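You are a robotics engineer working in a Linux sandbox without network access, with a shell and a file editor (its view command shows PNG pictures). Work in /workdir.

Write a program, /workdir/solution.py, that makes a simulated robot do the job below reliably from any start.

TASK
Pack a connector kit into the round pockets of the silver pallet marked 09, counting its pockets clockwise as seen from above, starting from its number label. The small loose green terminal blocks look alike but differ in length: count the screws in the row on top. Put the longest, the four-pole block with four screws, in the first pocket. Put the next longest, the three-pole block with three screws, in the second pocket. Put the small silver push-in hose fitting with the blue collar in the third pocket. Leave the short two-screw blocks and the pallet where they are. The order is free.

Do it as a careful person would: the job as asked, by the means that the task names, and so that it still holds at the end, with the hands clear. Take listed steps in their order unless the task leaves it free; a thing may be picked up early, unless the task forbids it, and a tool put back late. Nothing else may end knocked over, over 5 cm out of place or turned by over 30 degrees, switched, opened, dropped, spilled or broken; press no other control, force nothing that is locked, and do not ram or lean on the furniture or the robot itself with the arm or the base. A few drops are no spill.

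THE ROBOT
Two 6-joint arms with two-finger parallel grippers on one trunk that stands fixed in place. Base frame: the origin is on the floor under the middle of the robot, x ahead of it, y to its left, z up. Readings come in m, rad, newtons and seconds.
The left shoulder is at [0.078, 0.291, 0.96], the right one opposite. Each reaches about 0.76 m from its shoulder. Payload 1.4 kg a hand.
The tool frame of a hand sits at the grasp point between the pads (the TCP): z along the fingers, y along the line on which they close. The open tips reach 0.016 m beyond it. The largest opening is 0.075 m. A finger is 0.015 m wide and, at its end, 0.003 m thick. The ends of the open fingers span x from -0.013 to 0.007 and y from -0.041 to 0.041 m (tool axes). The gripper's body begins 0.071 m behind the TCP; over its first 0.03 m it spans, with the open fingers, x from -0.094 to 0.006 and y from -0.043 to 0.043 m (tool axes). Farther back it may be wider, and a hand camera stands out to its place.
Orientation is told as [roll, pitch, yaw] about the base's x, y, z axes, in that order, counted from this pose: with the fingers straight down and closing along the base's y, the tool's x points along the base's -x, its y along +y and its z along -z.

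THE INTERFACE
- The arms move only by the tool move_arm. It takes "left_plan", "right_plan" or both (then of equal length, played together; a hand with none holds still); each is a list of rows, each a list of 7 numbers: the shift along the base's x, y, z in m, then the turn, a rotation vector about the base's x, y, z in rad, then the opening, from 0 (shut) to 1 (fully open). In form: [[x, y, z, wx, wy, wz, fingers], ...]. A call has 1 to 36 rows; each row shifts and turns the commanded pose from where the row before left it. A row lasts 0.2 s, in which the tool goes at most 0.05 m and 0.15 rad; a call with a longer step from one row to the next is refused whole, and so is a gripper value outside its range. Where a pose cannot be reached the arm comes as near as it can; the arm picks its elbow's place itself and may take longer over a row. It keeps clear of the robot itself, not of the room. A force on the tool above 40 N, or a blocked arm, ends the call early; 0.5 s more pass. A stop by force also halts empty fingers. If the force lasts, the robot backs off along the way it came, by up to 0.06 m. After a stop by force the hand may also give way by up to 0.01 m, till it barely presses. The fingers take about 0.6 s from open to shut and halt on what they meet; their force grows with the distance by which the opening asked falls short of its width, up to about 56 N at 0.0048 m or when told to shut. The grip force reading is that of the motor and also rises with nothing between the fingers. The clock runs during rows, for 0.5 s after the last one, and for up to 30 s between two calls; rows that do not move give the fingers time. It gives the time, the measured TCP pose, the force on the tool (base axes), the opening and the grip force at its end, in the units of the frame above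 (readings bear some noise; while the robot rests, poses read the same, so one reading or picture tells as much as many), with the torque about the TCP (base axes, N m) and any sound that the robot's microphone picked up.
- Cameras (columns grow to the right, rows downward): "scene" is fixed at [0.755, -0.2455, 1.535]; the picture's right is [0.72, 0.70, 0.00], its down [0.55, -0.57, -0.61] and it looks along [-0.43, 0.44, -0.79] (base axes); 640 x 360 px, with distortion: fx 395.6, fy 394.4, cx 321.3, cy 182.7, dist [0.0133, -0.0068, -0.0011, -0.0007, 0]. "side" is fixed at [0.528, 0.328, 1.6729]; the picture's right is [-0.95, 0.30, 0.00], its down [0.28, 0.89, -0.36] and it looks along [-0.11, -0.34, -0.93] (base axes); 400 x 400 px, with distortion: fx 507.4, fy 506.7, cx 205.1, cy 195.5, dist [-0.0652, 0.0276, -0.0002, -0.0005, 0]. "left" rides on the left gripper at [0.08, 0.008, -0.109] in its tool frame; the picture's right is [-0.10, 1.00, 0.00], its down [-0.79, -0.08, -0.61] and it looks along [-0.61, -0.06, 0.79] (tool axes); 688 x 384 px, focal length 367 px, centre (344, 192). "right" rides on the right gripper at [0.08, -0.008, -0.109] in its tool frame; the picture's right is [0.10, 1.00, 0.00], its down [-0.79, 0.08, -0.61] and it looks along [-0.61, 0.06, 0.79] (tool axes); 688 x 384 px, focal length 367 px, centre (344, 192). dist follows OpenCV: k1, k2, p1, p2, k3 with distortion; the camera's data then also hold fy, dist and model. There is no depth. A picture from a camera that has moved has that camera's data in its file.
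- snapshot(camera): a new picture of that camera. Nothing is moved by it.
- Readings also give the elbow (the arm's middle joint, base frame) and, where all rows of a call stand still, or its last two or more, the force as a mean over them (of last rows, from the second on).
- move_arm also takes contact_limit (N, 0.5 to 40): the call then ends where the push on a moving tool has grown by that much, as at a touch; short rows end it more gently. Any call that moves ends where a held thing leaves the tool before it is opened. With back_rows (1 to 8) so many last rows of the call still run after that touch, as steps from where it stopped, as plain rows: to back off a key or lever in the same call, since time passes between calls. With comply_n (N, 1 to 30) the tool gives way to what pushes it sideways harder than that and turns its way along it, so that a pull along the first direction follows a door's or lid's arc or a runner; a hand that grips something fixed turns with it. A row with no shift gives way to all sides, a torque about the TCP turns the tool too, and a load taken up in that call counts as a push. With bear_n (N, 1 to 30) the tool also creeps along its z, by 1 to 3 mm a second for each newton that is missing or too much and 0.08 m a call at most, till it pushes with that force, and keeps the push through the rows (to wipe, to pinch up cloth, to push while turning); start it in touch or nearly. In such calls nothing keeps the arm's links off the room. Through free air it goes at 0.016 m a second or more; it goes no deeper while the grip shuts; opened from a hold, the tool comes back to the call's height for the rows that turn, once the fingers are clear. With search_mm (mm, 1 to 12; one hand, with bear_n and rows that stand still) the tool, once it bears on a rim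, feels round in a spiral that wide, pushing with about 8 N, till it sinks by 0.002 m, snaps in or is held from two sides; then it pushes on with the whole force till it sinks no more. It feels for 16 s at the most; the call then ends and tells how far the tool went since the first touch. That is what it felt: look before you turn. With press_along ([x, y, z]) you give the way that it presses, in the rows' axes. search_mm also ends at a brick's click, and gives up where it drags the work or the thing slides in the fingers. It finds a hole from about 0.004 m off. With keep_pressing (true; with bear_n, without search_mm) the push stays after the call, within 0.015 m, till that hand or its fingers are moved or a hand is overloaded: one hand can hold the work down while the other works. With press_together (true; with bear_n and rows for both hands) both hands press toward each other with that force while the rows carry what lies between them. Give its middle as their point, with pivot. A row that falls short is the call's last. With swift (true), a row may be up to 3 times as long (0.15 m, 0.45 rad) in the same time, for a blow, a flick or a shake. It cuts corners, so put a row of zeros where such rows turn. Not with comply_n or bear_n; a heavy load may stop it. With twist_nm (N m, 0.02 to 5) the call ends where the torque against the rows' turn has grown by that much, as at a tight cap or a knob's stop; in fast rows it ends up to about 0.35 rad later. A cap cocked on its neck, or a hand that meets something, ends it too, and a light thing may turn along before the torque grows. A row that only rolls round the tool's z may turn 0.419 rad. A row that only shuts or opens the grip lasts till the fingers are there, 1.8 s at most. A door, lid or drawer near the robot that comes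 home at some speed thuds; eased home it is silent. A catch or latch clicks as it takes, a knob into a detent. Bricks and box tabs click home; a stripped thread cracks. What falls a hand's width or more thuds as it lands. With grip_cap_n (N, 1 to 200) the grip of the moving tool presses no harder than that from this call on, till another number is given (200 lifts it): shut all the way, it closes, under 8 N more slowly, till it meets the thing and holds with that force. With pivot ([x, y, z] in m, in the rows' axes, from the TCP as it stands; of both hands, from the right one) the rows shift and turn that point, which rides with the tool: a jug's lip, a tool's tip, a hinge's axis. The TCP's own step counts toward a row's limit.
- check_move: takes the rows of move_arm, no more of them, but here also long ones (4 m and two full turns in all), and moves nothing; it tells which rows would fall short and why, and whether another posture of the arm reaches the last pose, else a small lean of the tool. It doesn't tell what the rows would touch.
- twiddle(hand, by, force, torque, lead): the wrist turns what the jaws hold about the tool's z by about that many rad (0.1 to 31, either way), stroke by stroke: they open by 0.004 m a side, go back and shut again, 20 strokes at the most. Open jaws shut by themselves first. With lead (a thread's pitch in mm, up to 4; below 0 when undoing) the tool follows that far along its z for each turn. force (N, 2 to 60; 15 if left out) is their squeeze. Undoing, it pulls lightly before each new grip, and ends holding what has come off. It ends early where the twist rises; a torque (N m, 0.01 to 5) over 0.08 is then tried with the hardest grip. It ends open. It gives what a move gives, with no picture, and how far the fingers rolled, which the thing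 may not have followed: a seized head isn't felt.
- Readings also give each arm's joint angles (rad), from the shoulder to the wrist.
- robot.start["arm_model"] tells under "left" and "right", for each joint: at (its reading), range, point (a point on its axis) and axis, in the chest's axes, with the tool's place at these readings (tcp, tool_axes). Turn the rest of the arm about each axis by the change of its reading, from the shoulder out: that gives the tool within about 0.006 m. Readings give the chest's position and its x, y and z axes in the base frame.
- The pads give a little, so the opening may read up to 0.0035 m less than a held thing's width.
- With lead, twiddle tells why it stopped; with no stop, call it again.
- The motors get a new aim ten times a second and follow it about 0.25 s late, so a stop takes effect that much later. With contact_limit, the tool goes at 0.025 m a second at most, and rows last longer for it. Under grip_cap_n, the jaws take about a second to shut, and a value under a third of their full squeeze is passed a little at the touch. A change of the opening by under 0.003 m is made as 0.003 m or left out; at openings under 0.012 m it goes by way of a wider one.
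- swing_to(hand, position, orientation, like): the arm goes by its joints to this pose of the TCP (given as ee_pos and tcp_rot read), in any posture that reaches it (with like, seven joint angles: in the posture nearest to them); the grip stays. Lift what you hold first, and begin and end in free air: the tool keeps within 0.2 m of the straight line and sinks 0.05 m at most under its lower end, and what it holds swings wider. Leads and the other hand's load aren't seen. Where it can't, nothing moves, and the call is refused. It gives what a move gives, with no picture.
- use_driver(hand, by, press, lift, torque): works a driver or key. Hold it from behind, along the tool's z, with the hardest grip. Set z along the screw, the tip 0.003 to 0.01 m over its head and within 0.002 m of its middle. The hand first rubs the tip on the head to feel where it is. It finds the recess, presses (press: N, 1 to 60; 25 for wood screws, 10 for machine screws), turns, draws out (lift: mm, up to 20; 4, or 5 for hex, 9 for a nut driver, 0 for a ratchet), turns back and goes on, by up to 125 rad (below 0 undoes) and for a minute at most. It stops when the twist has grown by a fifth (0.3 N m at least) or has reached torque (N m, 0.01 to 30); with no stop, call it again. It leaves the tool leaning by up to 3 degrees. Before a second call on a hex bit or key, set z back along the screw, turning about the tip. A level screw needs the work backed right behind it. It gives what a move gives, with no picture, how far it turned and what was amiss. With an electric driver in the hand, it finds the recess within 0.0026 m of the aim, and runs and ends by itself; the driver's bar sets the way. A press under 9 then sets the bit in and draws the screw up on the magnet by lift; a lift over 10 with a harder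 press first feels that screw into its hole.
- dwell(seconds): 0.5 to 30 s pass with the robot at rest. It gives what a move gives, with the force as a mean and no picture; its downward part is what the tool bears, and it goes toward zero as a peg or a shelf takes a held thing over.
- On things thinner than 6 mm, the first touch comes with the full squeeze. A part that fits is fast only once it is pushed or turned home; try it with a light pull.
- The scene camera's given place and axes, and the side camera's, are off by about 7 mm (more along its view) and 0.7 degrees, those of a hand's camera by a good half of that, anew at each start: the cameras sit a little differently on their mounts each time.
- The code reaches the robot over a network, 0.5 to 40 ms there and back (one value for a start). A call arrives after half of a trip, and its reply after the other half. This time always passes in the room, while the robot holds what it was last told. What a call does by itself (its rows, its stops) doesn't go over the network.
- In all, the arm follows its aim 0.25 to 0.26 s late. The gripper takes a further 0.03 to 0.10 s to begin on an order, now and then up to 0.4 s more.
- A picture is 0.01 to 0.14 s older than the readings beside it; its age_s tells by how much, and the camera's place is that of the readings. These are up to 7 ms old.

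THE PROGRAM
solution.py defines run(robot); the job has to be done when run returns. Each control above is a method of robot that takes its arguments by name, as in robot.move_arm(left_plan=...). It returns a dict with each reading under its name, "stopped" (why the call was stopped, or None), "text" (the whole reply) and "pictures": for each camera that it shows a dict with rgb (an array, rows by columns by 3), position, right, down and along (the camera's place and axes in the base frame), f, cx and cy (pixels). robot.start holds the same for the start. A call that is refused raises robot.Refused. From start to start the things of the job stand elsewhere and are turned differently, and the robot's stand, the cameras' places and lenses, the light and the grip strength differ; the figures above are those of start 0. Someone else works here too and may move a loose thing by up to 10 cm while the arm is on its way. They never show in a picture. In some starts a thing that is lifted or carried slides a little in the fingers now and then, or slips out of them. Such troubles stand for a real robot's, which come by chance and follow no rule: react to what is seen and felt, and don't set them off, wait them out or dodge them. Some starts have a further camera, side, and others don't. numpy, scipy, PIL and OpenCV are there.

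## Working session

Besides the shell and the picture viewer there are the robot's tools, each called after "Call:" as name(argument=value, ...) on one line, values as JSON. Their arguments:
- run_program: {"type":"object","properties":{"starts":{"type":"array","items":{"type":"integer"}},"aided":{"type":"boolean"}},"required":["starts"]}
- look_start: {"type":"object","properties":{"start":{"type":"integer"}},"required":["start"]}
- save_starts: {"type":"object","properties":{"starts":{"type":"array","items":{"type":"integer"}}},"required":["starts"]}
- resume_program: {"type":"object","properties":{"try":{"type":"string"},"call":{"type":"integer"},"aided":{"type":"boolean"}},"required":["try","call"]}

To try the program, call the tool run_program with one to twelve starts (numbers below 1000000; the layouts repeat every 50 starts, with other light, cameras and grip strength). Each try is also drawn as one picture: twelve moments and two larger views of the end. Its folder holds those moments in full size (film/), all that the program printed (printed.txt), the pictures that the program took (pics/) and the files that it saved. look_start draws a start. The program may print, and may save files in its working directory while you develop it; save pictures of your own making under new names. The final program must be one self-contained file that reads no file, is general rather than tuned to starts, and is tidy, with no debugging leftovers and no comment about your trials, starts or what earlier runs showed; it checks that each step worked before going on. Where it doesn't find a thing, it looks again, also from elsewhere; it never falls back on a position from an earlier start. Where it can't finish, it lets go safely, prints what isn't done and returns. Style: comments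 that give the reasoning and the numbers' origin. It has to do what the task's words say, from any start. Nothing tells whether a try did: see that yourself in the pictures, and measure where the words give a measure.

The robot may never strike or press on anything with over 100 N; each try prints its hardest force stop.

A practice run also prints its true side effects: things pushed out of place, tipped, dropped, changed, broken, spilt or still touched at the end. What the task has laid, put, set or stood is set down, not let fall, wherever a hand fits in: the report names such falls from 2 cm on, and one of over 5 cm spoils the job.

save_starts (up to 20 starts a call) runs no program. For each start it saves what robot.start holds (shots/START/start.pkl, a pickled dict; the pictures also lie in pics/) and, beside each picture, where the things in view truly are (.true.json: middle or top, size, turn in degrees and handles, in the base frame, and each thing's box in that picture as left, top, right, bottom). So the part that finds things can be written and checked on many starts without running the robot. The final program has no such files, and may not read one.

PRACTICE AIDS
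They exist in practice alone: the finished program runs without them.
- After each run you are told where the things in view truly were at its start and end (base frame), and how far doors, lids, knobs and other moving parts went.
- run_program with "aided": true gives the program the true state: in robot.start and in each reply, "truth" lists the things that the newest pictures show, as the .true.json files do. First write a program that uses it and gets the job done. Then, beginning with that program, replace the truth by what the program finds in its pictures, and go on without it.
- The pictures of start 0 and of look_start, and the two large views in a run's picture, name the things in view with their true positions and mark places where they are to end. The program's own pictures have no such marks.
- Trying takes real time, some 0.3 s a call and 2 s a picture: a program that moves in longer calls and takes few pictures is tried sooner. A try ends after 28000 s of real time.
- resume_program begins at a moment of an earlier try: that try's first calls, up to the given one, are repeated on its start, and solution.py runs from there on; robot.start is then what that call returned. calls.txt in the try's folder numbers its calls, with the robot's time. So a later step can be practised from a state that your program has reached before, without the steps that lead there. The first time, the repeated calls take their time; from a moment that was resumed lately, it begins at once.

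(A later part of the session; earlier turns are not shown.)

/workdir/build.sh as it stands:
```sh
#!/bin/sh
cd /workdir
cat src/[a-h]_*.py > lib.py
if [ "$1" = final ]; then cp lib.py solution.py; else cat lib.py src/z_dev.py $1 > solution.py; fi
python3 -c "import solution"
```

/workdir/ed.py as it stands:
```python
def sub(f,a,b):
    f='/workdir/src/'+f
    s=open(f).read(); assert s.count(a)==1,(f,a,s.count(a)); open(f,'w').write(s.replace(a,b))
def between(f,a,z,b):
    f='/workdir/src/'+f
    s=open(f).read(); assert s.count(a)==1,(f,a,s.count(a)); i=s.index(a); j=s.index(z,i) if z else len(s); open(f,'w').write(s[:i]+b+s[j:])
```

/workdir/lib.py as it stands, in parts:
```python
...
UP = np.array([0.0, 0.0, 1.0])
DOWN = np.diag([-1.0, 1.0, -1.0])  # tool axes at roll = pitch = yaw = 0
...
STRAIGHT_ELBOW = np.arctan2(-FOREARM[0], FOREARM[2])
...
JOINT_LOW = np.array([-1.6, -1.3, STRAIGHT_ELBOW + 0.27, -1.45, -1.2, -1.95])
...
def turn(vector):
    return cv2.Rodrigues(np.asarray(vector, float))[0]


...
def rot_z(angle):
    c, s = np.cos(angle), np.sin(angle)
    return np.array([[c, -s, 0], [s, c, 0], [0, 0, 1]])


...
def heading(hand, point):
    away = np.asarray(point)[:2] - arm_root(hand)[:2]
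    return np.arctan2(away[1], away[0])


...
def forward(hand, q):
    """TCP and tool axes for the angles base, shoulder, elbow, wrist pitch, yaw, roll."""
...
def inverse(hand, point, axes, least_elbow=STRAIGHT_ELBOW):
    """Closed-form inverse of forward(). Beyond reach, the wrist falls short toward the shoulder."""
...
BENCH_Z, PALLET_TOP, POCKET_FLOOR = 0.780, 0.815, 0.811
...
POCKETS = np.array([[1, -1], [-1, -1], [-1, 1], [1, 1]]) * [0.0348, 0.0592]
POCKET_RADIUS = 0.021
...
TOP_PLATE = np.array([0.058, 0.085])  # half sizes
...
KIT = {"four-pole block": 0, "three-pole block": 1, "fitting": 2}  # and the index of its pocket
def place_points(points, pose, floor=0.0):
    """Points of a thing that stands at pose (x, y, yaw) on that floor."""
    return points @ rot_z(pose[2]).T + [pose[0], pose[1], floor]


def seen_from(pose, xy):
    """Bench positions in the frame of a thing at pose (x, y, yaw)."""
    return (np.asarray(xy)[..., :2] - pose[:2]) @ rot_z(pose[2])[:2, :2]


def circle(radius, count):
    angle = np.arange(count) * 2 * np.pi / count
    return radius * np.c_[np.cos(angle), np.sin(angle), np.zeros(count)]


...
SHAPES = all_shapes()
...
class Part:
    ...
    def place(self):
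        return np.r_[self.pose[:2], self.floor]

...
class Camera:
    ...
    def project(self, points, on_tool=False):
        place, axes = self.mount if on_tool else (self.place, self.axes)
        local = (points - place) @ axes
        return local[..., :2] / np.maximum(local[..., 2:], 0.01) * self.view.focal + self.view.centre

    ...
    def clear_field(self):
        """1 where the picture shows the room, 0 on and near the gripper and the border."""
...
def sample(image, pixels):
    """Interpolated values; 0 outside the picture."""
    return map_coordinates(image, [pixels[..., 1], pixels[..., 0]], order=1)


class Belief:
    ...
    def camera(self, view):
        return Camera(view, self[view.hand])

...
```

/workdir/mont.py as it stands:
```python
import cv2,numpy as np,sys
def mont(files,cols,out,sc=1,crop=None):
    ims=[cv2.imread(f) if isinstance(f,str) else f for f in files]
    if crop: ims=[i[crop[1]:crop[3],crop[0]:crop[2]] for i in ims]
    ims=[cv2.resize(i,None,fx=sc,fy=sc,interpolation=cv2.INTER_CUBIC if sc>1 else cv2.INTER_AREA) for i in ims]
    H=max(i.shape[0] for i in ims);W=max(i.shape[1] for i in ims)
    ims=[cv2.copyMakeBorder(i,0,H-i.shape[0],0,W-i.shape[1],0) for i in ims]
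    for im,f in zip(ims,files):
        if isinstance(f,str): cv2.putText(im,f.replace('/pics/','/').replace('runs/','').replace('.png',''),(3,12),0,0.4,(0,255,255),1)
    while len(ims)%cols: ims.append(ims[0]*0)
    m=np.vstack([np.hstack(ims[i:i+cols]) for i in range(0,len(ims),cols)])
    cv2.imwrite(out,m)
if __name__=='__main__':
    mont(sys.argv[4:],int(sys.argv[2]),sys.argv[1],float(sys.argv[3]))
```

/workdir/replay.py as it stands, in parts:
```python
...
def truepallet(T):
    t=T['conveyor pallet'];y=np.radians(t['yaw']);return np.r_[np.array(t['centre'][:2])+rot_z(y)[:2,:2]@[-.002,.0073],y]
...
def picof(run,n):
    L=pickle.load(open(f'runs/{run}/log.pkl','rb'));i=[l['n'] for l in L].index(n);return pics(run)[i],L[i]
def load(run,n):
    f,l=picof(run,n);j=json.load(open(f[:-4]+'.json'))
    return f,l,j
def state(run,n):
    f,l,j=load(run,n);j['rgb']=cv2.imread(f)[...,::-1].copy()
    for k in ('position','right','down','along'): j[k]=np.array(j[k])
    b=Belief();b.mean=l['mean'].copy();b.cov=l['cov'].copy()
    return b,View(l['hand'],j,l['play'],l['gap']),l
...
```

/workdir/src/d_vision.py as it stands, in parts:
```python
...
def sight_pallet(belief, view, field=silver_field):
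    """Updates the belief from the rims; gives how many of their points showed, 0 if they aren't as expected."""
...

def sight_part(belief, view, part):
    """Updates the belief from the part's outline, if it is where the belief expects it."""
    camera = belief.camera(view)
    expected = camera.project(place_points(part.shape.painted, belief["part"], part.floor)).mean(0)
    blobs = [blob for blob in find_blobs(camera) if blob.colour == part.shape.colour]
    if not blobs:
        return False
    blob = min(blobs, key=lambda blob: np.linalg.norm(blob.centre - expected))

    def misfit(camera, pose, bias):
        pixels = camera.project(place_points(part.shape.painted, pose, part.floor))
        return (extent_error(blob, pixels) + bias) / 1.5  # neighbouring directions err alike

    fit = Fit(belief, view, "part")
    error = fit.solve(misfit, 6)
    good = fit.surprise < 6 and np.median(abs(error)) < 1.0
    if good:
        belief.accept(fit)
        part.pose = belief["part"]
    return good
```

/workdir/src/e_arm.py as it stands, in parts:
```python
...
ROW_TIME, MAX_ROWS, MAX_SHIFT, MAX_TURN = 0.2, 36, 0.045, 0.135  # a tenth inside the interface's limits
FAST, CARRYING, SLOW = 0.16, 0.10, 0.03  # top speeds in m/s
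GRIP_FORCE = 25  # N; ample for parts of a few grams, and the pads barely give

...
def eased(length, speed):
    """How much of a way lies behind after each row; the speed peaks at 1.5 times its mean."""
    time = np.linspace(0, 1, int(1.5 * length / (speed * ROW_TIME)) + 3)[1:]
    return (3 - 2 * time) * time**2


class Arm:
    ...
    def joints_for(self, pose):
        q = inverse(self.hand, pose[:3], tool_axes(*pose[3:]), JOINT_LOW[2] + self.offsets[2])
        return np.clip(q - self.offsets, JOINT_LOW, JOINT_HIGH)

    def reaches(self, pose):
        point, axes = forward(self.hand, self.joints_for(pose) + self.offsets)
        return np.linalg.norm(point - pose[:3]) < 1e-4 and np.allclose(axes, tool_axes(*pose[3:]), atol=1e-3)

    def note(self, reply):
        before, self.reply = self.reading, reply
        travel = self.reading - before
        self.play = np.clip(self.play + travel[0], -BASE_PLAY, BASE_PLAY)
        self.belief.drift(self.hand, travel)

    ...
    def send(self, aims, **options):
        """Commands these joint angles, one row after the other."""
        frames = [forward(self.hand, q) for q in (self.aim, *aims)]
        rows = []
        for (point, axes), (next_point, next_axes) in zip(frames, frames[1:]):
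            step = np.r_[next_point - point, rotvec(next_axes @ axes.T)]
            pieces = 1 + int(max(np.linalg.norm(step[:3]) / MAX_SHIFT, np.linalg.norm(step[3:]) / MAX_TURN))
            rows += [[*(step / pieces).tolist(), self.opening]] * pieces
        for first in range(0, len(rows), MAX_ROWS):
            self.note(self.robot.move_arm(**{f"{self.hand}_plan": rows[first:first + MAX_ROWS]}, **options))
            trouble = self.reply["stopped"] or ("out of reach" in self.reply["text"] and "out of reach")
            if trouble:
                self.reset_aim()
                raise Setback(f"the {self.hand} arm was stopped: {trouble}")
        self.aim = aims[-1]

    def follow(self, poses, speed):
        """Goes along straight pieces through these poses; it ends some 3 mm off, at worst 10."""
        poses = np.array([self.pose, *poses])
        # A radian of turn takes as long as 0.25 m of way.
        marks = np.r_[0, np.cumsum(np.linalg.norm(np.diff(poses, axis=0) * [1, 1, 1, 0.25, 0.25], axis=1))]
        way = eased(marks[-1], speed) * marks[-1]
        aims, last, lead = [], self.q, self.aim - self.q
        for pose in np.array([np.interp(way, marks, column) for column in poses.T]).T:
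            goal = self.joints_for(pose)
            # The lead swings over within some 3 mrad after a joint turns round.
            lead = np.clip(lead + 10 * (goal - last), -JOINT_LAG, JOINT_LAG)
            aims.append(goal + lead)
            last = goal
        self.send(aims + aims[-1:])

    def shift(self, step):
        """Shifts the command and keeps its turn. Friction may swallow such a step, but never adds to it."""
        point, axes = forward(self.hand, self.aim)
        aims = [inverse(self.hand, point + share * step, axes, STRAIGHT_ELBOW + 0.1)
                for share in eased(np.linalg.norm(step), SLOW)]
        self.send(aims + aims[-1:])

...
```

View /workdir/start0/pics/000_scene.png

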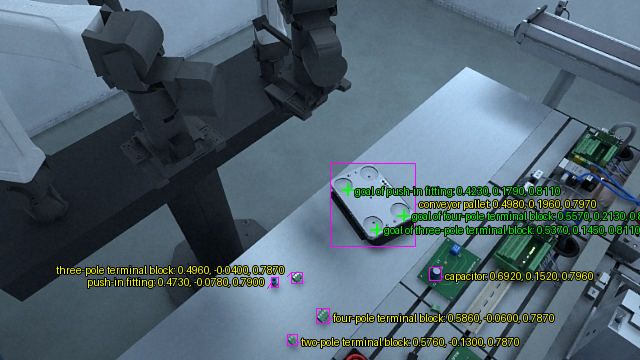

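```bash
cd /workdir && grep -n "STOP" runs/011_start2/log.txt; awk '$1>125 && $1<200' runs/011_start2/log.txt | cut -c1-200; ls shots | head -60 | tr '\n' ' '; cat x4.py
```

```text
142: 158.3 STOP stopped in row 5 (right hand): the force on the tool passed its limit at 40 N (the readings are from after the stop); the commanded pose is now the measured one []
 125.7 l to [607.4 117.4 861.3 -18.5  30. ] err [ 0.6 -0.5  1.2  0.   0. ]
 127.2 l to [583.3 117.  888.  -18.4  24. ] err [-0.3 -0.   1.1  0.1  0. ]
 128.7 SNAP 73 left four[ 686. -110.  787.] thre[596. -90. 787.] push[628. 119. 821.]
 128.7  pallet True 82/82 s=1.3 [588.5  49.8 309.6]
 128.7  seen two(820,42,40°,0,d40) | kept two(662,-189,0°,0,d21) fou(673,-121,0°,0,d23) thr(585,-96,0°,0,d26)
 135.1 l to [ 300.   470.  1000.    34.4   11.5] err [ 0.6 -0.4  1.   0.1 -0.1]
 140.0 r to [ 449.5 -156.   966.    19.2    6. ] err [-1.3 -0.3 -0.7 -0.2  0. ]
 141.3 SNAP 77 right four[ 686. -110.  787.] thre[596. -90. 787.] push[628. 119. 821.]
 141.3  pallet True 64/66 s=2.2 [588.5  49.7 309.6]
 141.3  seen | kept two(662,-189,0°,0,d21) fou(673,-121,0°,0,d23) thr(585,-96,0°,0,d26) two(820,42,40°,0,d40)
 143.6 r to [ 532.9 -161.3  947.    15.4   18. ] err [3.7 0.6 1.  0.2 0.7]
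 143.6 SNAP 79 right four[ 686. -110.  787.] thre[596. -90. 787.] push[628. 119. 821.]
 143.6  pallet True 134/140 s=2.2 [588.1  49.  309.5]
 143.6  seen fou?(756,168,-170°,0,d55) fit(615,112,0°,31,d41) | kept two(662,-189,0°,0,d21) fou(673,-121,0°,0,d23) thr(585,-96,0°,0,d26) two(820,42,40°,0,d40)
 143.6 PLAN fou(673,-121,0°,0,d23) ('left', 'right') ('right', 'cost 4.6 pitch 38 twist 5', array([564.5, -15.5, 811. ]))
 146.7 r to [ 633.9 -110.3  848.5   -3.8   33. ] err [-0.6 -0.1 -3.1  0.1 -0.2]
 146.7 SNAP 81 right four[ 686. -110.  787.] thre[596. -90. 787.] push[628. 119. 821.]
 146.7  pallet False 5/14 s=2.6 [588.1  49.  309.5]
 146.7  seen thr?(622,-83,0°,0,d16) two?(724,-195,-5°,0,d26) fou(742,-108,-5°,0,d26) | kept thr(585,-96,0°,0,d26) two(820,42,40°,0,d40) fou?(756,168,-170°,0,d55) fit(615,112,0°,31,d41)
 146.7  part True s=3.0 e=0.31 n=24 bias=2.3 fou(738,-109,-4°,0,d26) rel [105.9   7.9  65.2]
 149.8 r to [ 679.  -141.4  849.7   35.8   42. ] err [-2.  -1.5 -3.3 -0.  -0.2]
 149.8 SNAP 83 right four[ 686. -110.  787.] thre[596. -90. 787.] push[628. 119. 821.]
 149.8  pallet True 27/49 s=4.0 [588.5  49.7 309.5]
 149.8  part False s=20.0 e=0.73 n=24 bias=-0.0 fou(738,-109,-4°,0,d26) rel [66.4 -7.5 66.3]
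 149.8  seen fou(676,-114,0°,0,d18) two(823,45,30°,0,d38) fit(614,81,40°,35,d31) | kept thr(585,-96,0°,0,d26) fit(615,112,0°,31,d41) thr?(622,-83,0°,0,d16) two?(724,-195,-5°,0,d26)
 149.8  part True s=1.6 e=0.28 n=24 bias=-1.1 fou(677,-113,-1°,0,d18) rel [17.1 20.6 66.7]
 152.1 r to [ 637.  -117.2  848.5   16.8   33. ] err [ 0.6 -1.3 -3.2 -0.2  0.1]
 152.1 SNAP 85 right four[ 686. -110.  787.] thre[596. -90. 787.] push[628. 119. 821.]
 152.1  pallet True 19/32 s=1.8 [588.5  49.7 309.5]
 152.1  part True s=2.6 e=0.25 n=24 bias=-0.9 fou(677,-113,-1°,0,d18) rel [39.7 -6.7 67. ]
 152.1 PLAN fou(677,-113,-1°,0,d18) ['right'] ('right', 'cost 4.8 pitch 40 twist 0', array([565. , -14.7, 811. ]))
 154.9 r gap 38.3 -> 39.7 z 847.9
 156.8 r to [ 671.1 -112.6  829.3   -0.9   40. ] err [-1.9 -2.3 -4.8  0.  -0.4]
 156.8 SNAP 88 right four[ 686. -110.  787.] thre[596. -90. 787.] push[628. 119. 821.]
 156.8  part True s=3.4 e=0.27 n=24 bias=-1.5 fou(679,-111,-1°,0,d18) rel [ 9.8  2.6 44.9]
 158.3 STOP stopped in row 5 (right hand): the force on the tool passed its limit at 40 N (the readings are from after the stop); the commanded pose is now the measured one []
 161.6 r to [ 663.  -114.9  820.    -0.9   36.8] err [-3.7 -2.2  2.4 -0.1 -0.5]
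 161.6 RECOVERED
 161.6 PLAN fou(679,-111,-1°,0,d18) ('left', 'right') ('right', 'cost 5.0 pitch 40 twist 5', array([565.1, -14.6, 811. ]))
 163.2 r to [ 636.  -101.2  846.3   -3.1   36. ] err [-10.4  -4.7 -21.9   0.2  -3.6]
 164.5 SNAP 94 right four[ 686. -110.  787.] thre[596. -90. 787.] push[628. 119. 821.]
 164.5  pallet False 7/17 s=1.9 [588.6  49.9 309.6]
 164.5  seen two(666,-183,0°,0,d21) fou(677,-113,0°,0,d20) | kept thr(585,-96,0°,0,d26) fit(615,112,0°,31,d41) two?(724,-195,-5°,0,d26) two(823,45,30°,0,d38) fit(614,81,40°,35,d31)
 164.5  part True s=1.6 e=0.26 n=24 bias=-1.2 fou(678,-113,-0°,0,d20) rel [48.  -7.2 58.5]
 167.7 r to [ 641.4 -130.6  848.5   36.9   33. ] err [2.5 1.8 4.7 0.1 0.7]
 167.7 SNAP 96 right four[ 686. -110.  787.] thre[596. -90. 787.] push[628. 119. 821.]
 167.7  pallet False 11/63 s=2.9 [588.6  49.9 309.6]
 167.7  part False s=21.7 e=1.24 n=24 bias=-0.4 fou(678,-113,-0°,0,d20) rel [37.3 -9.3 73.5]
 167.7  seen two(715,-170,0°,0,d21) thr(615,-64,-5°,0,d20) fou(731,-82,0°,0,d25) | kept thr(585,-96,0°,0,d26) two(666,-183,0°,0,d21)
 167.7  part True s=3.4 e=0.36 n=24 bias=2.6 fou(729,-84,0°,0,d25) rel [ 95.6 -16.3  73. ]
 170.0 r to [662.3 -96.8 849.7  17.9  42. ] err [-0.8 -0.4 -7.2  0.1 -0.5]
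 170.0 SNAP 98 right four[ 686. -110.  787.] thre[596. -90. 787.] push[628. 119. 821.]
 170.0  pallet False 5/8 s=0.3 [588.6  49.9 309.6]
 170.0  part False s=39.9 e=2.79 n=24 bias=-4.5 fou(729,-84,0°,0,d25) rel [68.2 -9.  63.4]
 170.0  seen fit?(806,-148,25°,0,d28) fit(814,115,-30°,0,d39) | kept thr(585,-96,0°,0,d26) two(666,-183,0°,0,d21) thr(615,-64,-5°,0,d20)
 172.9 r to [661.4 -97.1 870.6  18.1  41.5] err [1.3 0.7 7.8 0.1 0.8]
 172.9 RECOVERED
 176.6 r to [ 449.5 -156.   966.    19.2    6. ] err [-3.4  0.4 -3.7 -0.1 -1. ]
 176.6 SNAP 101 right four[ 686. -110.  787.] thre[596. -90. 787.] push[628. 119. 821.]
 176.6  pallet True 58/60 s=2.2 [588.6  50.  309.5]
 176.6  seen fou(674,-114,-5°,0,d43) | kept thr(585,-96,0°,0,d26) two(666,-183,0°,0,d21) thr(615,-64,-5°,0,d20) fit?(806,-148,25°,0,d28) fit(814,115,-30°,0,d39)
 176.6 PLAN fit(814,115,-30°,0,d39) ('left', 'right') None
 176.6 PLAN fou(674,-114,-5°,0,d43) ('left', 'right') ('right', 'cost 4.8 pitch 40 twist 0', array([565.1, -14.5, 811. ]))
 181.0 r to [ 631.1 -103.8  846.3   -3.2   36. ] err [3.  2.  1.9 0.2 0.7]
 181.0 SNAP 103 right four[ 686. -110.  787.] thre[596. -90. 787.] push[628. 119. 821.]
 181.0  pallet False 4/12 s=1.1 [588.6  50.  309.5]
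 181.0  seen two(662,-183,0°,0,d21) fou(673,-114,0°,0,d20) two(822,45,25°,0,d37) fit?(705,90,0°,0,d30) | kept thr(585,-96,0°,0,d26) thr(615,-64,-5°,0,d20)
 181.0  part True s=1.8 e=0.33 n=24 bias=-1.3 fou(675,-114,0°,0,d20) rel [ 41.7 -10.3  69.6]
 184.1 r to [ 638.2 -131.2  848.5   36.9   33. ] err [-1.  -0.7 -2.4 -0.  -0.1]
 184.1 SNAP 105 right four[ 686. -110.  787.] thre[596. -90. 787.] push[628. 119. 821.]
 184.1  pallet True 45/71 s=2.8 [588.8  50.2 309.6]
 184.1  part True s=1.7 e=0.26 n=24 bias=-1.2 fou(674,-113,0°,0,d20) rel [41.2 -9.6 66.3]
 184.1 PLAN fou(674,-113,0°,0,d20) ['right'] ('right', 'cost 4.8 pitch 40 twist 0', array([565.3, -14.2, 811. ]))
 186.8 r gap 38.3 -> 39.7 z 836.6
 189.4 r to [ 668.6 -113.   829.3    0.3   40. ] err [-1.9 -0.9 -0.4  0.2 -0.3]
 189.4 SNAP 108 right four[ 686. -110.  787.] thre[596. -90. 787.] push[628. 119. 821.]
 189.4  part True s=2.3 e=0.32 n=24 bias=-1.5 fou(675,-112,-0°,0,d20) rel [ 9.2  1.  49.9]
 191.2 r   app [ 669.8 -112.3  817.3] err [0.9 0.8 2.2]
 191.2 SNAP 110 right four[ 686. -110.  787.] thre[596. -90. 787.] push[628. 119. 821.]
 191.2  part True s=2.5 e=0.41 n=24 bias=-1.6 fou(677,-112,-0°,0,d20) rel [ 6.3 -1.2 40.7]
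 192.7 r   app [ 670.9 -111.8  808.3] err [-1.7  0.3 -4.5]
 192.7 SNAP 112 right four[ 686. -110.  787.] thre[596. -90. 787.] push[628. 119. 821.]
 192.7  part True s=2.1 e=0.29 n=24 bias=-1.5 fou(678,-112,-0°,0,d20) rel [ 8.6 -1.  24.9]
 193.9 r   app [ 671.8 -111.6  802.3] err [2.  2.  5.6]
 195.2 r   app [ 671.8 -111.6  801.3] err [-1.2  0.6 -6.4]
 196.4 r   LOW [ 671.8 -111.6  801.3] err [-1.4  0.5 -6.5] [ 0.9 -0.3]
 198.3 r gap 0.0 -> 20.0 z 794.9
0 1 10 11 12 13 14 15 16 17 18 19 2 20 21 22 23 24 25 26 27 28 29 3 30 31 32 33 34 35 36 37 38 39 4 5 6 7 8 9 def drift(a, b):
    f = lambda v: cv2.GaussianBlur(v.gray, (0, 0), 1.5).astype(np.float32)
    A, B = f(a), f(b); t = A[150:260, 290:400]
    r = cv2.matchTemplate(B[70:330, 270:420], t, cv2.TM_CCOEFF_NORMED); y, x = np.unravel_index(r.argmax(), r.shape)
    return int(y + 70 - 150)
def experiment(robot):
    job = Job(robot); a = job.arms['right']; job.parked.add('left')
    A = np.array([.55, -.147, .958, .15, .41])
    def B(elbow, z=.861, pitch=.64):
        p = np.array([.70, -.07, z, -.22, pitch]); d = np.array([np.cos(.34), np.sin(.34), 0, 0, 0])
        while inverse('right', p[:3], tool_axes(*p[3:]))[2] < elbow: p = p - .0005 * d
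        return p
    for tag, goal, speed in [('e.53', B(.53), .16), ('e.53', B(.53), .16), ('slow', B(.53), .06), ('e.62', B(.62), .16), ('e.75', B(.75), .16), ('e.9', B(.9), .16), ('high', B(.53, .92), .16), ('p.85', B(.53, .861, .85), .16)]:
        a.follow([A], .16); a.send([a.aim] * 3)
        a.follow([goal], speed); q0 = a.reading; f0 = a.reply['right_force']; v0 = a.snapshot()
        a.note(robot.dwell(seconds=1.5)); v1 = a.snapshot()
        print(tag, 'drift px', drift(v0, v1), 'q', (q0[1:4]*1e3).round(), 'dq', ((a.reading - q0)[1:4]*1e3).round(), 'aim-q', ((a.aim-a.reading)[1:4]*1e3).round(), f0, a.reply['right_force'])
```

```bash
cd /workdir && cat > t23.py <<'E'
from replay import *
np.set_printoptions(precision=0)
run,hand,lo,hi=sys.argv[1],sys.argv[2],int(sys.argv[3]),int(sys.argv[4])
C=pickle.load(open(f'runs/{run}/calls.pkl','rb'))
def rd(r):
    ax=Rotation.from_euler('xyz',r[hand+'_tcp_rot']).as_matrix()@DOWN; return np.array(r[hand+'_ee_pos']),ax
P=A=None
for n,(k,kw,r) in enumerate(C,1):
    if k=='swing_to' and kw['hand']==hand:
        P=np.array(kw['position']);A=Rotation.from_euler('xyz',kw['orientation']).as_matrix()@DOWN
    if k=='move_arm' and hand+'_plan' in kw:
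        el=[]
        for row in kw[hand+'_plan']:
            P=P+row[:3];A=turn(row[3:6])@A;el.append(inverse(hand,P,A)[2])
        if lo<=n<=hi:
            q=inverse(hand,*rd(r));j=np.array(r[hand+'_joint angles'])
            print(n,f"t={r['t']:.1f} rows={len(el)}",'aim',inverse(hand,P,A)[1:4]*1e3,'read',q[1:4]*1e3,'joints',j[[1,3,4]]*1e3,'dP',(rd(r)[0]-P)*1e3,'F',np.array(r[hand+'_force']),'el',np.array(el[-5:])*1e3)
    elif lo<=n<=hi: print(n,k,r.get('t'))
E
python3 t23.py 011_start2 right 76 116; python3 - <<'E'
import pickle
C=pickle.load(open('/workdir/runs/011_start2/calls.pkl','rb'))
for n in (80,89,93): print(C[n-1][2]['text'][:900]);print()
E
for n in 81 83 96; do python3 -c "
from replay import *
print(load('011_start2',$n)[2].get('age_s'))"; done; cat runs/013_start2/printed.txt
```

```text
76 t=141.3 rows=3 aim [ 678.  941. 1341.] read [ 658.  966. 1322.] joints [ 660.  963. 1323.] dP [ 0. -2.  2.] F [-1. -2. -1.] el [941. 941. 941.]
77 snapshot None
78 t=143.6 rows=7 aim [ 819.  784. 1134.] read [ 811.  783. 1138.] joints [ 812.  784. 1138.] dP [-1.  3.  4.] F [ 2. -0.  1.] el [874. 832. 799. 784. 784.]
79 snapshot None
80 t=146.7 rows=11 aim [1197.  524.  811.] read [1187.  540.  799.] joints [1185.  545.  798.] dP [ 1. -1.  2.] F [-12.  -6.  -1.] el [676. 612. 552. 524. 524.]
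81 snapshot None
82 t=149.8 rows=11 aim [1213.  551.  615.] read [1186.  601.  586.] joints [1189.  597.  590.] dP [-1.  1.  2.] F [-14.  -2.  -2.] el [675. 626. 575. 551. 551.]
83 snapshot None
84 t=152.1 rows=7 aim [1126.  662.  698.] read [1110.  694.  670.] joints [1108.  696.  668.] dP [ 2. -3.  2.] F [ 1. -1.  0.] el [710. 703. 672. 662. 662.]
85 snapshot None
86 t=154.9 rows=3 aim [1126.  662.  698.] read [1112.  680.  687.] joints [1110.  686.  682.] dP [ 1. -2.  3.] F [-7. -3. -1.] el [662. 662. 662.]
87 t=156.8 rows=7 aim [1263.  518.  616.] read [1239.  565.  588.] joints [1239.  565.  588.] dP [-0. -4.  0.] F [-12.  -5.  -1.] el [639. 597. 545. 518. 518.]
88 snapshot None
89 t=158.3 rows=5 aim [1342.  386.  669.] read [1311.  492.  628.] joints [1311.  494.  627.] dP [ -7.  -6. -16.] F [ 9.  3. -1.] el [502. 462. 414. 386. 386.]
90 swing_to 159.1
91 t=161.6 rows=10 aim [1252.  499.  673.] read [1259.  508.  680.] joints [1260.  508.  681.] dP [-4. -1. -9.] F [-13.  -4.  -3.] el [499. 499. 499. 499. 499.]
92 t=163.2 rows=5 aim [1102.  704.  666.] read [1153.  681.  701.] joints [1154.  682.  700.] dP [ -7.  -5. -27.] F [17.  7. -2.] el [520. 594. 677. 704. 704.]
93 t=164.5 rows=3 aim [1102.  704.  666.] read [1131.  685.  684.] joints [1129.  689.  682.] dP [ -2.  -4. -13.] F [10.  4. -1.] el [704. 704. 704.]
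94 snapshot None
95 t=167.7 rows=11 aim [1195.  524.  804.] read [1188.  509.  803.] joints [1190.  506.  805.] dP [ 3.  4. 10.] F [-14.  -2.  -0.] el [666. 606. 550. 524. 524.]
96 snapshot None
97 t=170.0 rows=7 aim [1074.  800.  433.] read [1097.  795.  434.] joints [1096.  796.  435.] dP [ -1.  -2. -12.] F [15.  4. -0.] el [713. 766. 793. 800. 800.]
98 snapshot None
99 t=172.9 rows=10 aim [1074.  693.  545.] read [1074.  704.  534.] joints [1073.  707.  532.] dP [ 1. -1. -3.] F [-3. -1.  0.] el [720. 706. 696. 693. 693.]
100 t=176.6 rows=16 aim [ 645.  974. 1334.] read [ 660.  975. 1328.] joints [ 660.  976. 1328.] dP [ 2. -1. -7.] F [7. 2. 2.] el [956. 965. 972. 974. 974.]
101 snapshot None
102 t=181.0 rows=16 aim [1083.  770.  611.] read [1071.  778.  607.] joints [1070.  778.  607.] dP [ 1. -1.  5.] F [-8. -4. -0.] el [842. 807. 780. 770. 770.]
103 snapshot None
104 t=184.1 rows=11 aim [1156.  602.  768.] read [1133.  642.  741.] joints [1134.  641.  742.] dP [-1.  1.  2.] F [-12.  -1.  -1.] el [724. 670. 623. 602. 602.]
105 snapshot None
106 t=186.8 rows=3 aim [1156.  602.  768.] read [1163.  612.  765.] joints [1161.  614.  763.] dP [-2.  1. -7.] F [6. 2. 0.] el [602. 602. 602.]
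107 t=189.4 rows=10 aim [1222.  601.  570.] read [1195.  638.  552.] joints [1197.  635.  553.] dP [-0. -2.  5.] F [-11.  -4.  -0.] el [696. 659. 619. 601. 601.]
108 snapshot None
109 t=191.2 rows=6 aim [1260.  571.  561.] read [1232.  608.  540.] joints [1230.  609.  539.] dP [ 1. -1.  7.] F [-10.  -3.   0.] el [591. 583. 575. 571. 571.]
110 snapshot None
111 t=192.7 rows=5 aim [1265.  607.  520.] read [1250.  629.  512.] joints [1248.  634.  508.] dP [-1. -1.  2.] F [3. 1. 1.] el [578. 591. 602. 607. 607.]
112 snapshot None
113 t=193.9 rows=3 aim [1290.  563.  538.] read [1265.  591.  519.] joints [1264.  592.  518.] dP [2. 0. 8.] F [-10.  -4.  -0.] el [586. 563. 563.]
114 t=195.2 rows=4 aim [1267.  637.  488.] read [1266.  633.  489.] joints [1267.  632.  489.] dP [1. 1. 1.] F [12.  4.  1.] el [584. 619. 637. 637.]
115 t=196.4 rows=3 aim [1264.  630.  498.] read [1265.  636.  487.] joints [1265.  635.  489.] dP [ 0.  1. -2.] F [8. 4. 1.] el [633. 630. 630.]
116 t=198.3 rows=3 aim [1264.  630.  498.] read [1262.  642.  483.] joints [1264.  641.  483.] dP [ 0.  0. -2.] F [9. 4. 0.] el [630. 630. 630.]
t: 146.7
left_ee_pos: [0.3096, 0.4811, 1.0036]
left_tcp_rot: [0.028, -0.269, 0.536]
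left_force: [-0.7, -1.3, -0.8]
left_torque: [0.0, -0.01, 0.05]
left_finger_gap: 0.0748
left_grip_force: 0.0
left_joint angles: [-0.613, 0.059, 0.0, 1.66, 1.154, 1.58, -0.073]
left_elbow: [0.0889, 0.32, 1.2239]
right_ee_pos: [0.648, -0.0927, 0.8612]
right_tcp_rot: [0.127, -0.641, -0.225]
right_force: [-12.5, -6.1, -1.4]
right_torque: [0.04, -0.08, 0.06]
right_finger_gap: 0.0748
right_grip_force: 0.0
right_joint angles: [0.368, 1.185, 0.0, 0.545, 0.798, 1.798, 0.478]
right_elbow: [0.3069, -0.205, 1.0589]
right joints allow a turn about the tool's z of: [1.571, -0.349]
chest position: [-0.0, 0.0001, 0.96]
chest axes: [[1.0, 0.0, 0.0], [0.0, 1.0, 0.0], [0.0, 0.0, 1.0]]

t: 158.3
left_ee_pos: [0.3097, 0.4812, 1.0038]
left_tcp_rot: [0.03, -0.269, 0.536]
left_force: [1.5, -0.4, 0.0]
left_torque: [0.02, 0.02, 0.04]
left_finger_gap: 0.0748
left_grip_force: 0.0
left_joint angles: [-0.613, 0.059, 0.0, 1.66, 1.154, 1.58, -0.073]
left_elbow: [0.0892, 0.3201, 1.224]
right_ee_pos: [0.6814, -0.0982, 0.8214]
right_tcp_rot: [0.127, -0.731, -0.185]
right_force: [9.4, 3.0, -1.0]
right_torque: [-0.01, 0.08, 0.02]
right_finger_gap: 0.0397
right_grip_force: 0.1
right_joint angles: [0.346, 1.311, 0.0, 0.494, 0.627, 1.799, 0.398]
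right_elbow: [0.3189, -0.2068, 1.0279]
right joints allow a turn about the tool's z of: [1.571, -0.349]
chest position: [-0.0, 0.0001, 0.96]
chest axes: [[1.0, 0.0, 0.0], [0.0, 1.0, 0.0], [0.0, 0.0, 1.0]]
stops so far: 1, the hardest at 40 N
stopped in row 5 (right hand): the force on the tool passed its limit at 40 N (the readings are from after t

t: 164.5
left_ee_pos: [0.3097, 0.4812, 1.0038]
left_tcp_rot: [0.028, -0.269, 0.536]
left_force: [0.6, 0.1, 0.3]
left_mean force: [0.37, -0.1, 0.05]
left_torque: [-0.04, 0.0, 0.0]
left_finger_gap: 0.0748
left_grip_force: 0.1
left_joint angles: [-0.613, 0.059, 0.0, 1.66, 1.154, 1.58, -0.073]
left_elbow: [0.0892, 0.3201, 1.224]
right_ee_pos: [0.6465, -0.0879, 0.8553]
right_tcp_rot: [0.12, -0.674, -0.218]
right_force: [9.7, 3.7, -0.9]
right_mean force: [13.42, 4.92, 0.29]
right_torque: [-0.01, 0.09, 0.0]
right_finger_gap: 0.0748
right_grip_force: 0.1
right_joint angles: [0.384, 1.129, 0.0, 0.689, 0.682, 1.826, 0.475]
right_elbow: [0.3002, -0.2029, 1.073]
right joints allow a turn about the tool's z of: [1.571, -2.618]
chest position: [-0.0, 0.0001, 0.96]
chest axes: [[1.0, 0.0, 0.0], [0.0, 1.0, 0.0], [0.0, 0.0, 1.0]]
stops so far: 1, the hardest at 40 N

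0.018
0.018
0.027
e.53 drift px -21 q [1157.  588.  861.] dq [  4. -17.   4.] aim-q [ 34. -49.  28.] [-13.0, -7.0, -0.9] [-12.0, -6.5, -1.4]
e.53 drift px -42 q [1171.  549.  877.] dq [ 20. -39.  18.] aim-q [ 4. 13. -3.] [-14.1, -6.9, -1.8] [-8.1, -4.9, -1.2]
slow drift px -1 q [1188.  520.  894.] dq [ 10. -18.   8.] aim-q [ -2.  20. -10.] [-10.4, -5.7, -1.6] [-5.1, -3.0, -1.2]
e.62 drift px 0 q [1140.  609.  850.] dq [ 0. -1.  0.] aim-q [ 9.  4. -1.] [-7.2, -4.2, -1.2] [-6.4, -4.1, -0.3]
e.75 drift px 0 q [1073.  744.  768.] dq [ 0. -1.  0.] aim-q [ 6.  2. -2.] [-6.7, -3.5, 0.3] [-6.1, -3.9, -0.4]
e.9 drift px 0 q [993. 886. 700.] dq [-0.  1. -0.] aim-q [10.  7. -3.] [-5.3, -3.2, 0.8] [-2.4, -2.2, -0.2]
high drift px -22 q [1060.  544. 1003.] dq [  2. -15.   1.] aim-q [9. 0. 8.] [-10.9, -5.5, -3.0] [-7.5, -3.1, -1.2]
p.85 drift px -35 q [1219.  575.  621.] dq [  4. -14.   4.] aim-q [ 20. -32.  22.] [-11.4, -6.7, -0.6] [-10.8, -5.7, -0.8]
t=214.1 calls=50 pics=16 cpu=1
```

```bash
cd /workdir && ls runs/011_start2 runs/011_start2/film | head -40; cat runs/011_start2/printed.txt; head -5 runs/011_start2/calls.txt; cat t16.py | head -50
```

```text
runs/011_start2:
calls.pkl
calls.txt
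film
film.png
log.pkl
log.txt
pics
printed.txt
solution.py

runs/011_start2/film:
00_0s.png
01_20s.png
02_42s.png
03_60s.png
04_77s.png
05_100s.png
06_116s.png
07_144s.png
08_173s.png
09_205s.png
10_245s.png
11_293s.png
Setback: the right arm was stopped: stopped in row 5 (right hand): the force on the tool passed its limit at 40 N (the readings are from after the stop); the commanded pose is now the measured one.
Setback: the four-pole block is not where it was.
Setback: the three-pole block is not where it was.
Not done, as no arm has a clear way to what is left: fitting.
t=292.8 calls=171 pics=51 cpu=15
1 0.7 s swing_to
2 1.4 s swing_to
3 5.8 s move_arm
4 8.5 s move_arm
5 8.5 s snapshot
from replay import *
o=[]
for k in range(40):
    d=pickle.load(open(f'shots/{k}/start.pkl','rb'));s=f'{k}'
    T={t['name']:t for c in ('scene','side','left','right') for t in json.load(open(f'shots/{k}/pics/000_{c}.true.json'))['things']}
    tp=truepallet(T)
    for h in HANDS:
        b=Belief();v=View(h,d['pictures'][h],0,d[h+'_finger_gap']);t=time.time()
        ok=sight_fingers(b,v);c=b.camera(v)
        vis=sample(c.clear_field(),c.project(place_points(RIMS,tp,PALLET_TOP))).mean()
        g=guess_pallet(b.camera(v));b.restart('pallet',g);ok=sight_pallet(b,v)
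        c=b.camera(v);p=b['pallet'];ev=label_evidence(c,p)*np.sign(np.cos(p[2]-tp[2]))
        good=abs(pe(p,tp)).max()<35
        if (not ok and vis>.5) or (ok and not good): print(k,h,f'vis {vis:.2f} P{int(ok)} {last()} {pe(p,tp).round().astype(int)}')
        if ok and good: o.append((vis,spy.last[1]/spy.last[2],ev))
print(len(o),(np.array(o).T*100).round().astype(int))
```

```bash
cd /workdir && cp -r src src_ctx3 && cat > /tmp/p1.py <<'E'
from ed import *
# ---------------- arm
sub('e_arm.py','''    def reaches(self, pose):
        point, axes = forward(self.hand, self.joints_for(pose) + self.offsets)
''','''    def reaches(self, pose, spare=0.0):
        """Whether the hand gets to pose, and by spare beyond it."""
        pose = pose + np.r_[rot_z(heading(self.hand, pose)) @ [spare, 0, 0], 0, 0]
        point, axes = forward(self.hand, self.joints_for(pose) + self.offsets)
''')
sub('e_arm.py','''        # A radian of turn takes as long as 0.25 m of way.
        marks = np.r_[0, np.cumsum(np.linalg.norm(np.diff(poses, axis=0) * [1, 1, 1, 0.25, 0.25], axis=1))]
''','''        # A radian of turn takes as long as 0.25 m of way. So does one of the elbow,
        # which would otherwise race as the arm straightens.
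        lengths = np.linalg.norm(np.diff(poses, axis=0) * [1, 1, 1, 0.25, 0.25], axis=1)
        bends = abs(np.diff([self.joints_for(pose)[2] for pose in poses]))
        marks = np.r_[0, np.cumsum(np.maximum(lengths, 0.25 * bends))]
''')
sub('e_arm.py','''axes, STRAIGHT_ELBOW + 0.1)
                for share in eased(np.linalg.norm(step), SLOW)]''','''axes, JOINT_LOW[2])
                for share in eased(np.linalg.norm(step), SLOW)]''')
sub('e_arm.py','''GRIP_FORCE = 25''','''SPARE_REACH = 0.012  # keeps the elbow 0.5 rad from straight; nearer than 0.35 the hand may sag by 30 mm
GRIP_FORCE = 25''')
sub('e_arm.py','''            self.note(self.robot.move_arm(**{f"{self.hand}_plan": rows[first:first + MAX_ROWS]}, **options))
            trouble = self.reply["stopped"] or ("out of reach" in self.reply["text"] and "out of reach")
''','''            try:
                self.note(self.robot.move_arm(**{f"{self.hand}_plan": rows[first:first + MAX_ROWS]}, **options))
                trouble = self.reply["stopped"] or ("out of reach" in self.reply["text"] and "out of reach")
            except self.robot.Refused as refusal:
                trouble = f"refused ({refusal})"
''')

# ---------------- vision: presence in a pocket
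sub('d_vision.py','''def sight_part(belief, view, part):''','''def offset_in_pocket(camera, shape, pallet, pocket):
    """How far from a pocket's middle the colour of that shape shows; infinite if too little of it does."""
    cell, span = 0.001, POCKET_RADIUS + 0.006
    steps = np.arange(-span, span, cell)
    disc = np.array([[x, y, shape.painted[:, 2].mean()] for x in steps for y in steps if np.hypot(x, y) < span])
    rays = pocket + disc - camera.place
    shows = sample(camera.view.colour[shape.colour], camera.project(pocket + disc)) > 0.35
    if shape.colour == "green":
        # Green boards lie behind the pallet, so green counts only against the pallet's own top.
        backdrop = camera.place + rays * (PALLET_TOP - camera.place[2]) / rays[:, 2:]
        shows &= (abs(seen_from(pallet, backdrop)) < TOP_PLATE - 0.002).all(1)
    least = 0.3 * shape.size[0] * shape.size[1] if shape.colour == "green" else 20e-6  # m2; a collar is a thin ring
    return np.linalg.norm(disc[shows, :2].mean(0)) if shows.sum() * cell**2 > least else np.inf


def sight_part(belief, view, part):''')
E
python3 /tmp/p1.py && ./build.sh && cat > t24.py <<'E'
from replay import *
for run in sorted(os.path.basename(r) for r in glob.glob('runs/011_*')):
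    L=pickle.load(open(f'runs/{run}/log.pkl','rb'))
    for l in L:
        T={t['name']:t for t in l['truth'] or []}
        if l['gap']<.06: continue
        out=[]
        b=None
        for name,key in (('four-pole block','four-pole terminal block'),('three-pole block','three-pole terminal block'),('fitting','push-in fitting')):
            if key not in T or 'conveyor pallet' not in T: continue
            if b is None:
                b,v,_=state(run,l['n'])
                if not sight_pallet(b,v): break
                c=b.camera(v);clear=c.clear_field()
            tp=truepallet(T);pk=place_points(np.r_[POCKETS[KIT[name]],0],b['pallet'],POCKET_FLOOR)
            tpk=min((place_points(np.r_[p,0],tp,POCKET_FLOOR) for p in POCKETS),key=lambda p:np.linalg.norm(p-pk))
            sh=next(s for s in SHAPES if s.name==name)
            toff=np.linalg.norm(np.array(T[key]['centre'][:2])-tpk[:2])
            vis=sample(clear,c.project(pk+circle(.021,12)+UP*.01)).mean()
            o=offset_in_pocket(c,sh,b['pallet'],pk);d=np.linalg.norm(pk-c.place)
            if vis>.5 and (toff<.03 or o<1): out.append(f"{name[:3]} true {toff*1e3:.1f} got {o*1e3:.1f} d{d*100:.0f} ang{np.degrees(np.arccos((c.place[2]-pk[2])/d)):.0f} vis{vis:.1f}")
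        if out: print(run[9:],l['n'],' | '.join(out))
E
python3 t24.py
```

```text
1 74 fou true 5.0 got 2.9 d20 ang54 vis1.0
1 80 fou true 5.0 got 4.5 d51 ang65 vis1.0
1 82 fou true 5.0 got 3.1 d47 ang63 vis1.0
1 87 fou true 5.0 got 2.3 d33 ang49 vis0.7
1 115 fou true 5.0 got 3.9 d25 ang55 vis0.8 | thr true 1.3 got 2.2 d20 ang45 vis1.0
1 120 fou true 5.0 got 2.9 d51 ang64 vis1.0 | thr true 1.3 got 1.8 d46 ang62 vis1.0
17 11 fit true 327.7 got 21.6 d29 ang58 vis1.0
17 18 fit true 327.7 got 8.7 d34 ang65 vis1.0
17 20 fit true 327.7 got 19.3 d41 ang63 vis1.0
17 22 fit true 327.7 got 20.0 d46 ang67 vis1.0
17 24 fit true 327.7 got 7.5 d36 ang65 vis1.0
17 51 fit true 1.5 got 1.0 d20 ang63 vis1.0
17 53 fit true 1.5 got 1.3 d32 ang76 vis1.0
17 77 thr true 3.5 got 5.3 d20 ang61 vis1.0 | fit true 1.5 got 1.4 d24 ang66 vis1.0
17 82 thr true 3.5 got 4.4 d57 ang68 vis1.0
17 84 thr true 3.5 got 3.4 d53 ang64 vis1.0 | fit true 1.5 got 10.0 d46 ang60 vis1.0
17 87 thr true 3.5 got 4.1 d20 ang63 vis1.0 | fit true 1.5 got 0.7 d21 ang64 vis1.0
17 96 thr true 3.5 got 3.1 d57 ang68 vis1.0
17 98 thr true 3.5 got 3.1 d53 ang64 vis1.0 | fit true 1.5 got 10.3 d46 ang60 vis1.0
17 124 thr true 3.5 got 3.8 d22 ang64 vis1.0 | fit true 1.5 got 1.1 d22 ang63 vis1.0
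17 126 fit true 1.5 got 1.8 d22 ang63 vis1.0
17 128 thr true 3.5 got 6.5 d37 ang72 vis0.7
17 152 fou true 3.8 got 1.9 d21 ang48 vis1.0 | thr true 3.5 got 3.9 d26 ang58 vis1.0
2 73 fit true 2.9 got 4.1 d20 ang46 vis1.0
2 79 fit true 2.9 got 3.6 d42 ang59 vis1.0
2 105 fit true 2.9 got 4.2 d35 ang76 vis1.0
2 129 fou true 2.8 got 4.2 d21 ang47 vis1.0
2 131 fou true 2.8 got 3.2 d21 ang48 vis1.0 | fit true 2.9 got 3.2 d31 ang63 vis0.9
2 133 fou true 2.8 got 11.2 d23 ang56 vis0.6
2 135 fou true 2.8 got 5.6 d23 ang52 vis0.8
2 142 fit true 2.9 got 1.4 d32 ang65 vis1.0
2 144 fou true 2.8 got 4.3 d24 ang53 vis1.0
2 167 fou true 2.8 got 6.6 d22 ang48 vis1.0 | thr true 4.6 got 4.4 d21 ang44 vis1.0 | fit true 2.9 got 7.1 d30 ang61 vis1.0
2 170 fou true 2.8 got 2.4 d28 ang46 vis1.0 | thr true 4.6 got 2.1 d24 ang34 vis0.8 | fit true 2.9 got 2.3 d28 ang45 vis1.0
25 11 fit true 274.7 got 2.0 d26 ang52 vis1.0
25 13 fit true 274.7 got 2.6 d23 ang43 vis1.0
25 15 fit true 274.7 got 0.1 d19 ang45 vis0.8
25 73 fou true 5.5 got 5.7 d23 ang63 vis1.0
25 81 fou true 5.5 got 4.3 d44 ang59 vis1.0
25 84 fou true 5.5 got 5.0 d45 ang55 vis1.0
25 86 fou true 5.5 got 10.0 d31 ang76 vis1.0
25 111 fou true 5.5 got 5.5 d26 ang62 vis0.9 | thr true 3.2 got 2.0 d21 ang53 vis1.0 | fit true 274.7 got 4.9 d20 ang52 vis0.6
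25 114 fou true 5.5 got 6.9 d30 ang72 vis1.0 | thr true 3.2 got 2.5 d25 ang68 vis1.0
25 116 fou true 5.5 got 5.8 d34 ang74 vis0.9
25 140 thr true 3.2 got 1.4 d42 ang58 vis1.0
25 142 fou true 5.5 got 4.6 d44 ang59 vis1.0 | thr true 3.2 got 3.4 d39 ang54 vis1.0
25 145 fou true 5.5 got 5.0 d45 ang55 vis1.0 | thr true 3.2 got 2.8 d40 ang49 vis1.0
25 147 thr true 3.2 got 2.5 d28 ang64 vis0.6
25 149 thr true 3.2 got 1.5 d23 ang59 vis0.7
25 171 thr true 3.2 got 2.0 d26 ang55 vis1.0 | fit true 0.8 got 1.8 d21 ang46 vis1.0
3 20 fit true 367.7 got 16.4 d24 ang62 vis1.0
3 22 fit true 367.7 got 10.0 d23 ang58 vis1.0
3 24 fit true 367.7 got 10.5 d19 ang57 vis1.0
3 52 fou true 6.0 got 3.8 d20 ang48 vis1.0
3 78 fou true 6.0 got 3.2 d22 ang51 vis1.0 | thr true 3.8 got 1.6 d21 ang48 vis1.0
3 83 fou true 6.0 got 5.5 d49 ang65 vis1.0 | thr true 3.8 got 1.8 d43 ang61 vis1.0
3 85 fou true 6.0 got 4.4 d45 ang60 vis1.0 | thr true 3.8 got 3.5 d39 ang56 vis1.0
3 88 thr true 3.8 got 2.3 d38 ang47 vis1.0
3 90 fou true 6.0 got 3.8 d31 ang46 vis1.0 | thr true 3.8 got 2.4 d30 ang44 vis1.0
3 95 fou true 6.0 got 13.0 d47 ang78 vis1.0 | thr true 3.8 got 2.3 d40 ang76 vis1.0
3 118 thr true 3.8 got 2.9 d27 ang65 vis1.0 | fit true 4.5 got 3.1 d20 ang56 vis1.0
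3 120 fit true 4.5 got 2.7 d46 ang57 vis1.0
3 122 fou true 6.0 got 6.2 d49 ang64 vis1.0 | thr true 3.8 got 2.2 d43 ang60 vis1.0
3 124 fou true 6.0 got 4.3 d45 ang60 vis1.0 | thr true 3.8 got 3.0 d39 ang55 vis1.0
3 127 thr true 3.8 got 2.1 d38 ang47 vis1.0 | fit true 4.5 got 4.5 d30 ang32 vis1.0
4 22 fit true 317.8 got 17.7 d32 ang68 vis1.0
4 24 fit true 317.8 got 17.6 d24 ang67 vis1.0
4 76 fit true 2.5 got 2.2 d21 ang44 vis1.0
4 82 fit true 2.5 got 2.0 d47 ang62 vis1.0
4 85 fit true 2.5 got 3.5 d27 ang63 vis0.6
4 109 thr true 3.7 got 1.7 d21 ang28 vis1.0
4 136 fou true 4.9 got 2.0 d21 ang28 vis1.0 | thr true 3.7 got 1.3 d24 ang41 vis0.6 | fit true 2.5 got 2.7 d30 ang52 vis1.0
4 139 thr true 3.7 got 2.5 d57 ang63 vis1.0
4 141 fit true 2.5 got 2.3 d47 ang63 vis1.0
5 50 fou true 7.1 got 3.4 d21 ang61 vis1.0
5 53 fou true 7.1 got 3.8 d23 ang56 vis0.8
5 55 fou true 7.1 got 4.5 d19 ang47 vis1.0
5 78 fou true 7.1 got 4.5 d24 ang46 vis0.7 | thr true 5.8 got 2.9 d20 ang34 vis1.0
5 105 fou true 7.1 got 4.6 d29 ang51 vis0.8 | thr true 5.8 got 3.3 d26 ang46 vis0.6 | fit true 3.5 got 3.1 d20 ang28 vis1.0
5 107 fou true 7.1 got 3.5 d31 ang44 vis1.0 | thr true 5.8 got 2.9 d28 ang37 vis1.0
6 75 fou true 3.9 got 1.0 d21 ang46 vis1.0
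6 104 fou true 3.9 got 1.4 d25 ang48 vis0.6 | thr true 3.8 got 1.7 d21 ang36 vis1.0
6 133 fou true 3.9 got 0.7 d31 ang43 vis1.0 | thr true 3.8 got 1.1 d28 ang36 vis1.0
```

```bash
cd /workdir && cat > t25.py <<'E'
from replay import *
ims=[]
for run,n in (('011_start25',13),('011_start3',24),('011_start17',18),('011_start25',171),('011_start17',51),('011_start4',24)):
    b,v,_=state(run,n);sight_pallet(b,v);c=b.camera(v)
    pk=place_points(np.r_[POCKETS[2],0],b['pallet'],POCKET_FLOOR);x,y=c.project(pk).round().astype(int)
    im=cv2.copyMakeBorder(cv2.imread(picof(run,n)[0]),90,90,90,90,0)[y:y+150,x:x+180]
    bl=np.pad(v.colour['blue'],90)[y:y+150,x:x+180]
    print(run,n,bl.max())
    ims.append(np.vstack([im,np.repeat(np.uint8(np.clip(bl,0,1)*255)[...,None],3,2)]))
cv2.imwrite('v/m.png',cv2.resize(np.hstack(ims),None,fx=1.4,fy=1.4))
E
python3 t25.py
```

```text
011_start25 13 0.71007943
011_start3 24 0.4937188
011_start17 18 1.6690716
011_start25 171 2.086001
011_start17 51 1.788951
011_start4 24 1.2451512
```

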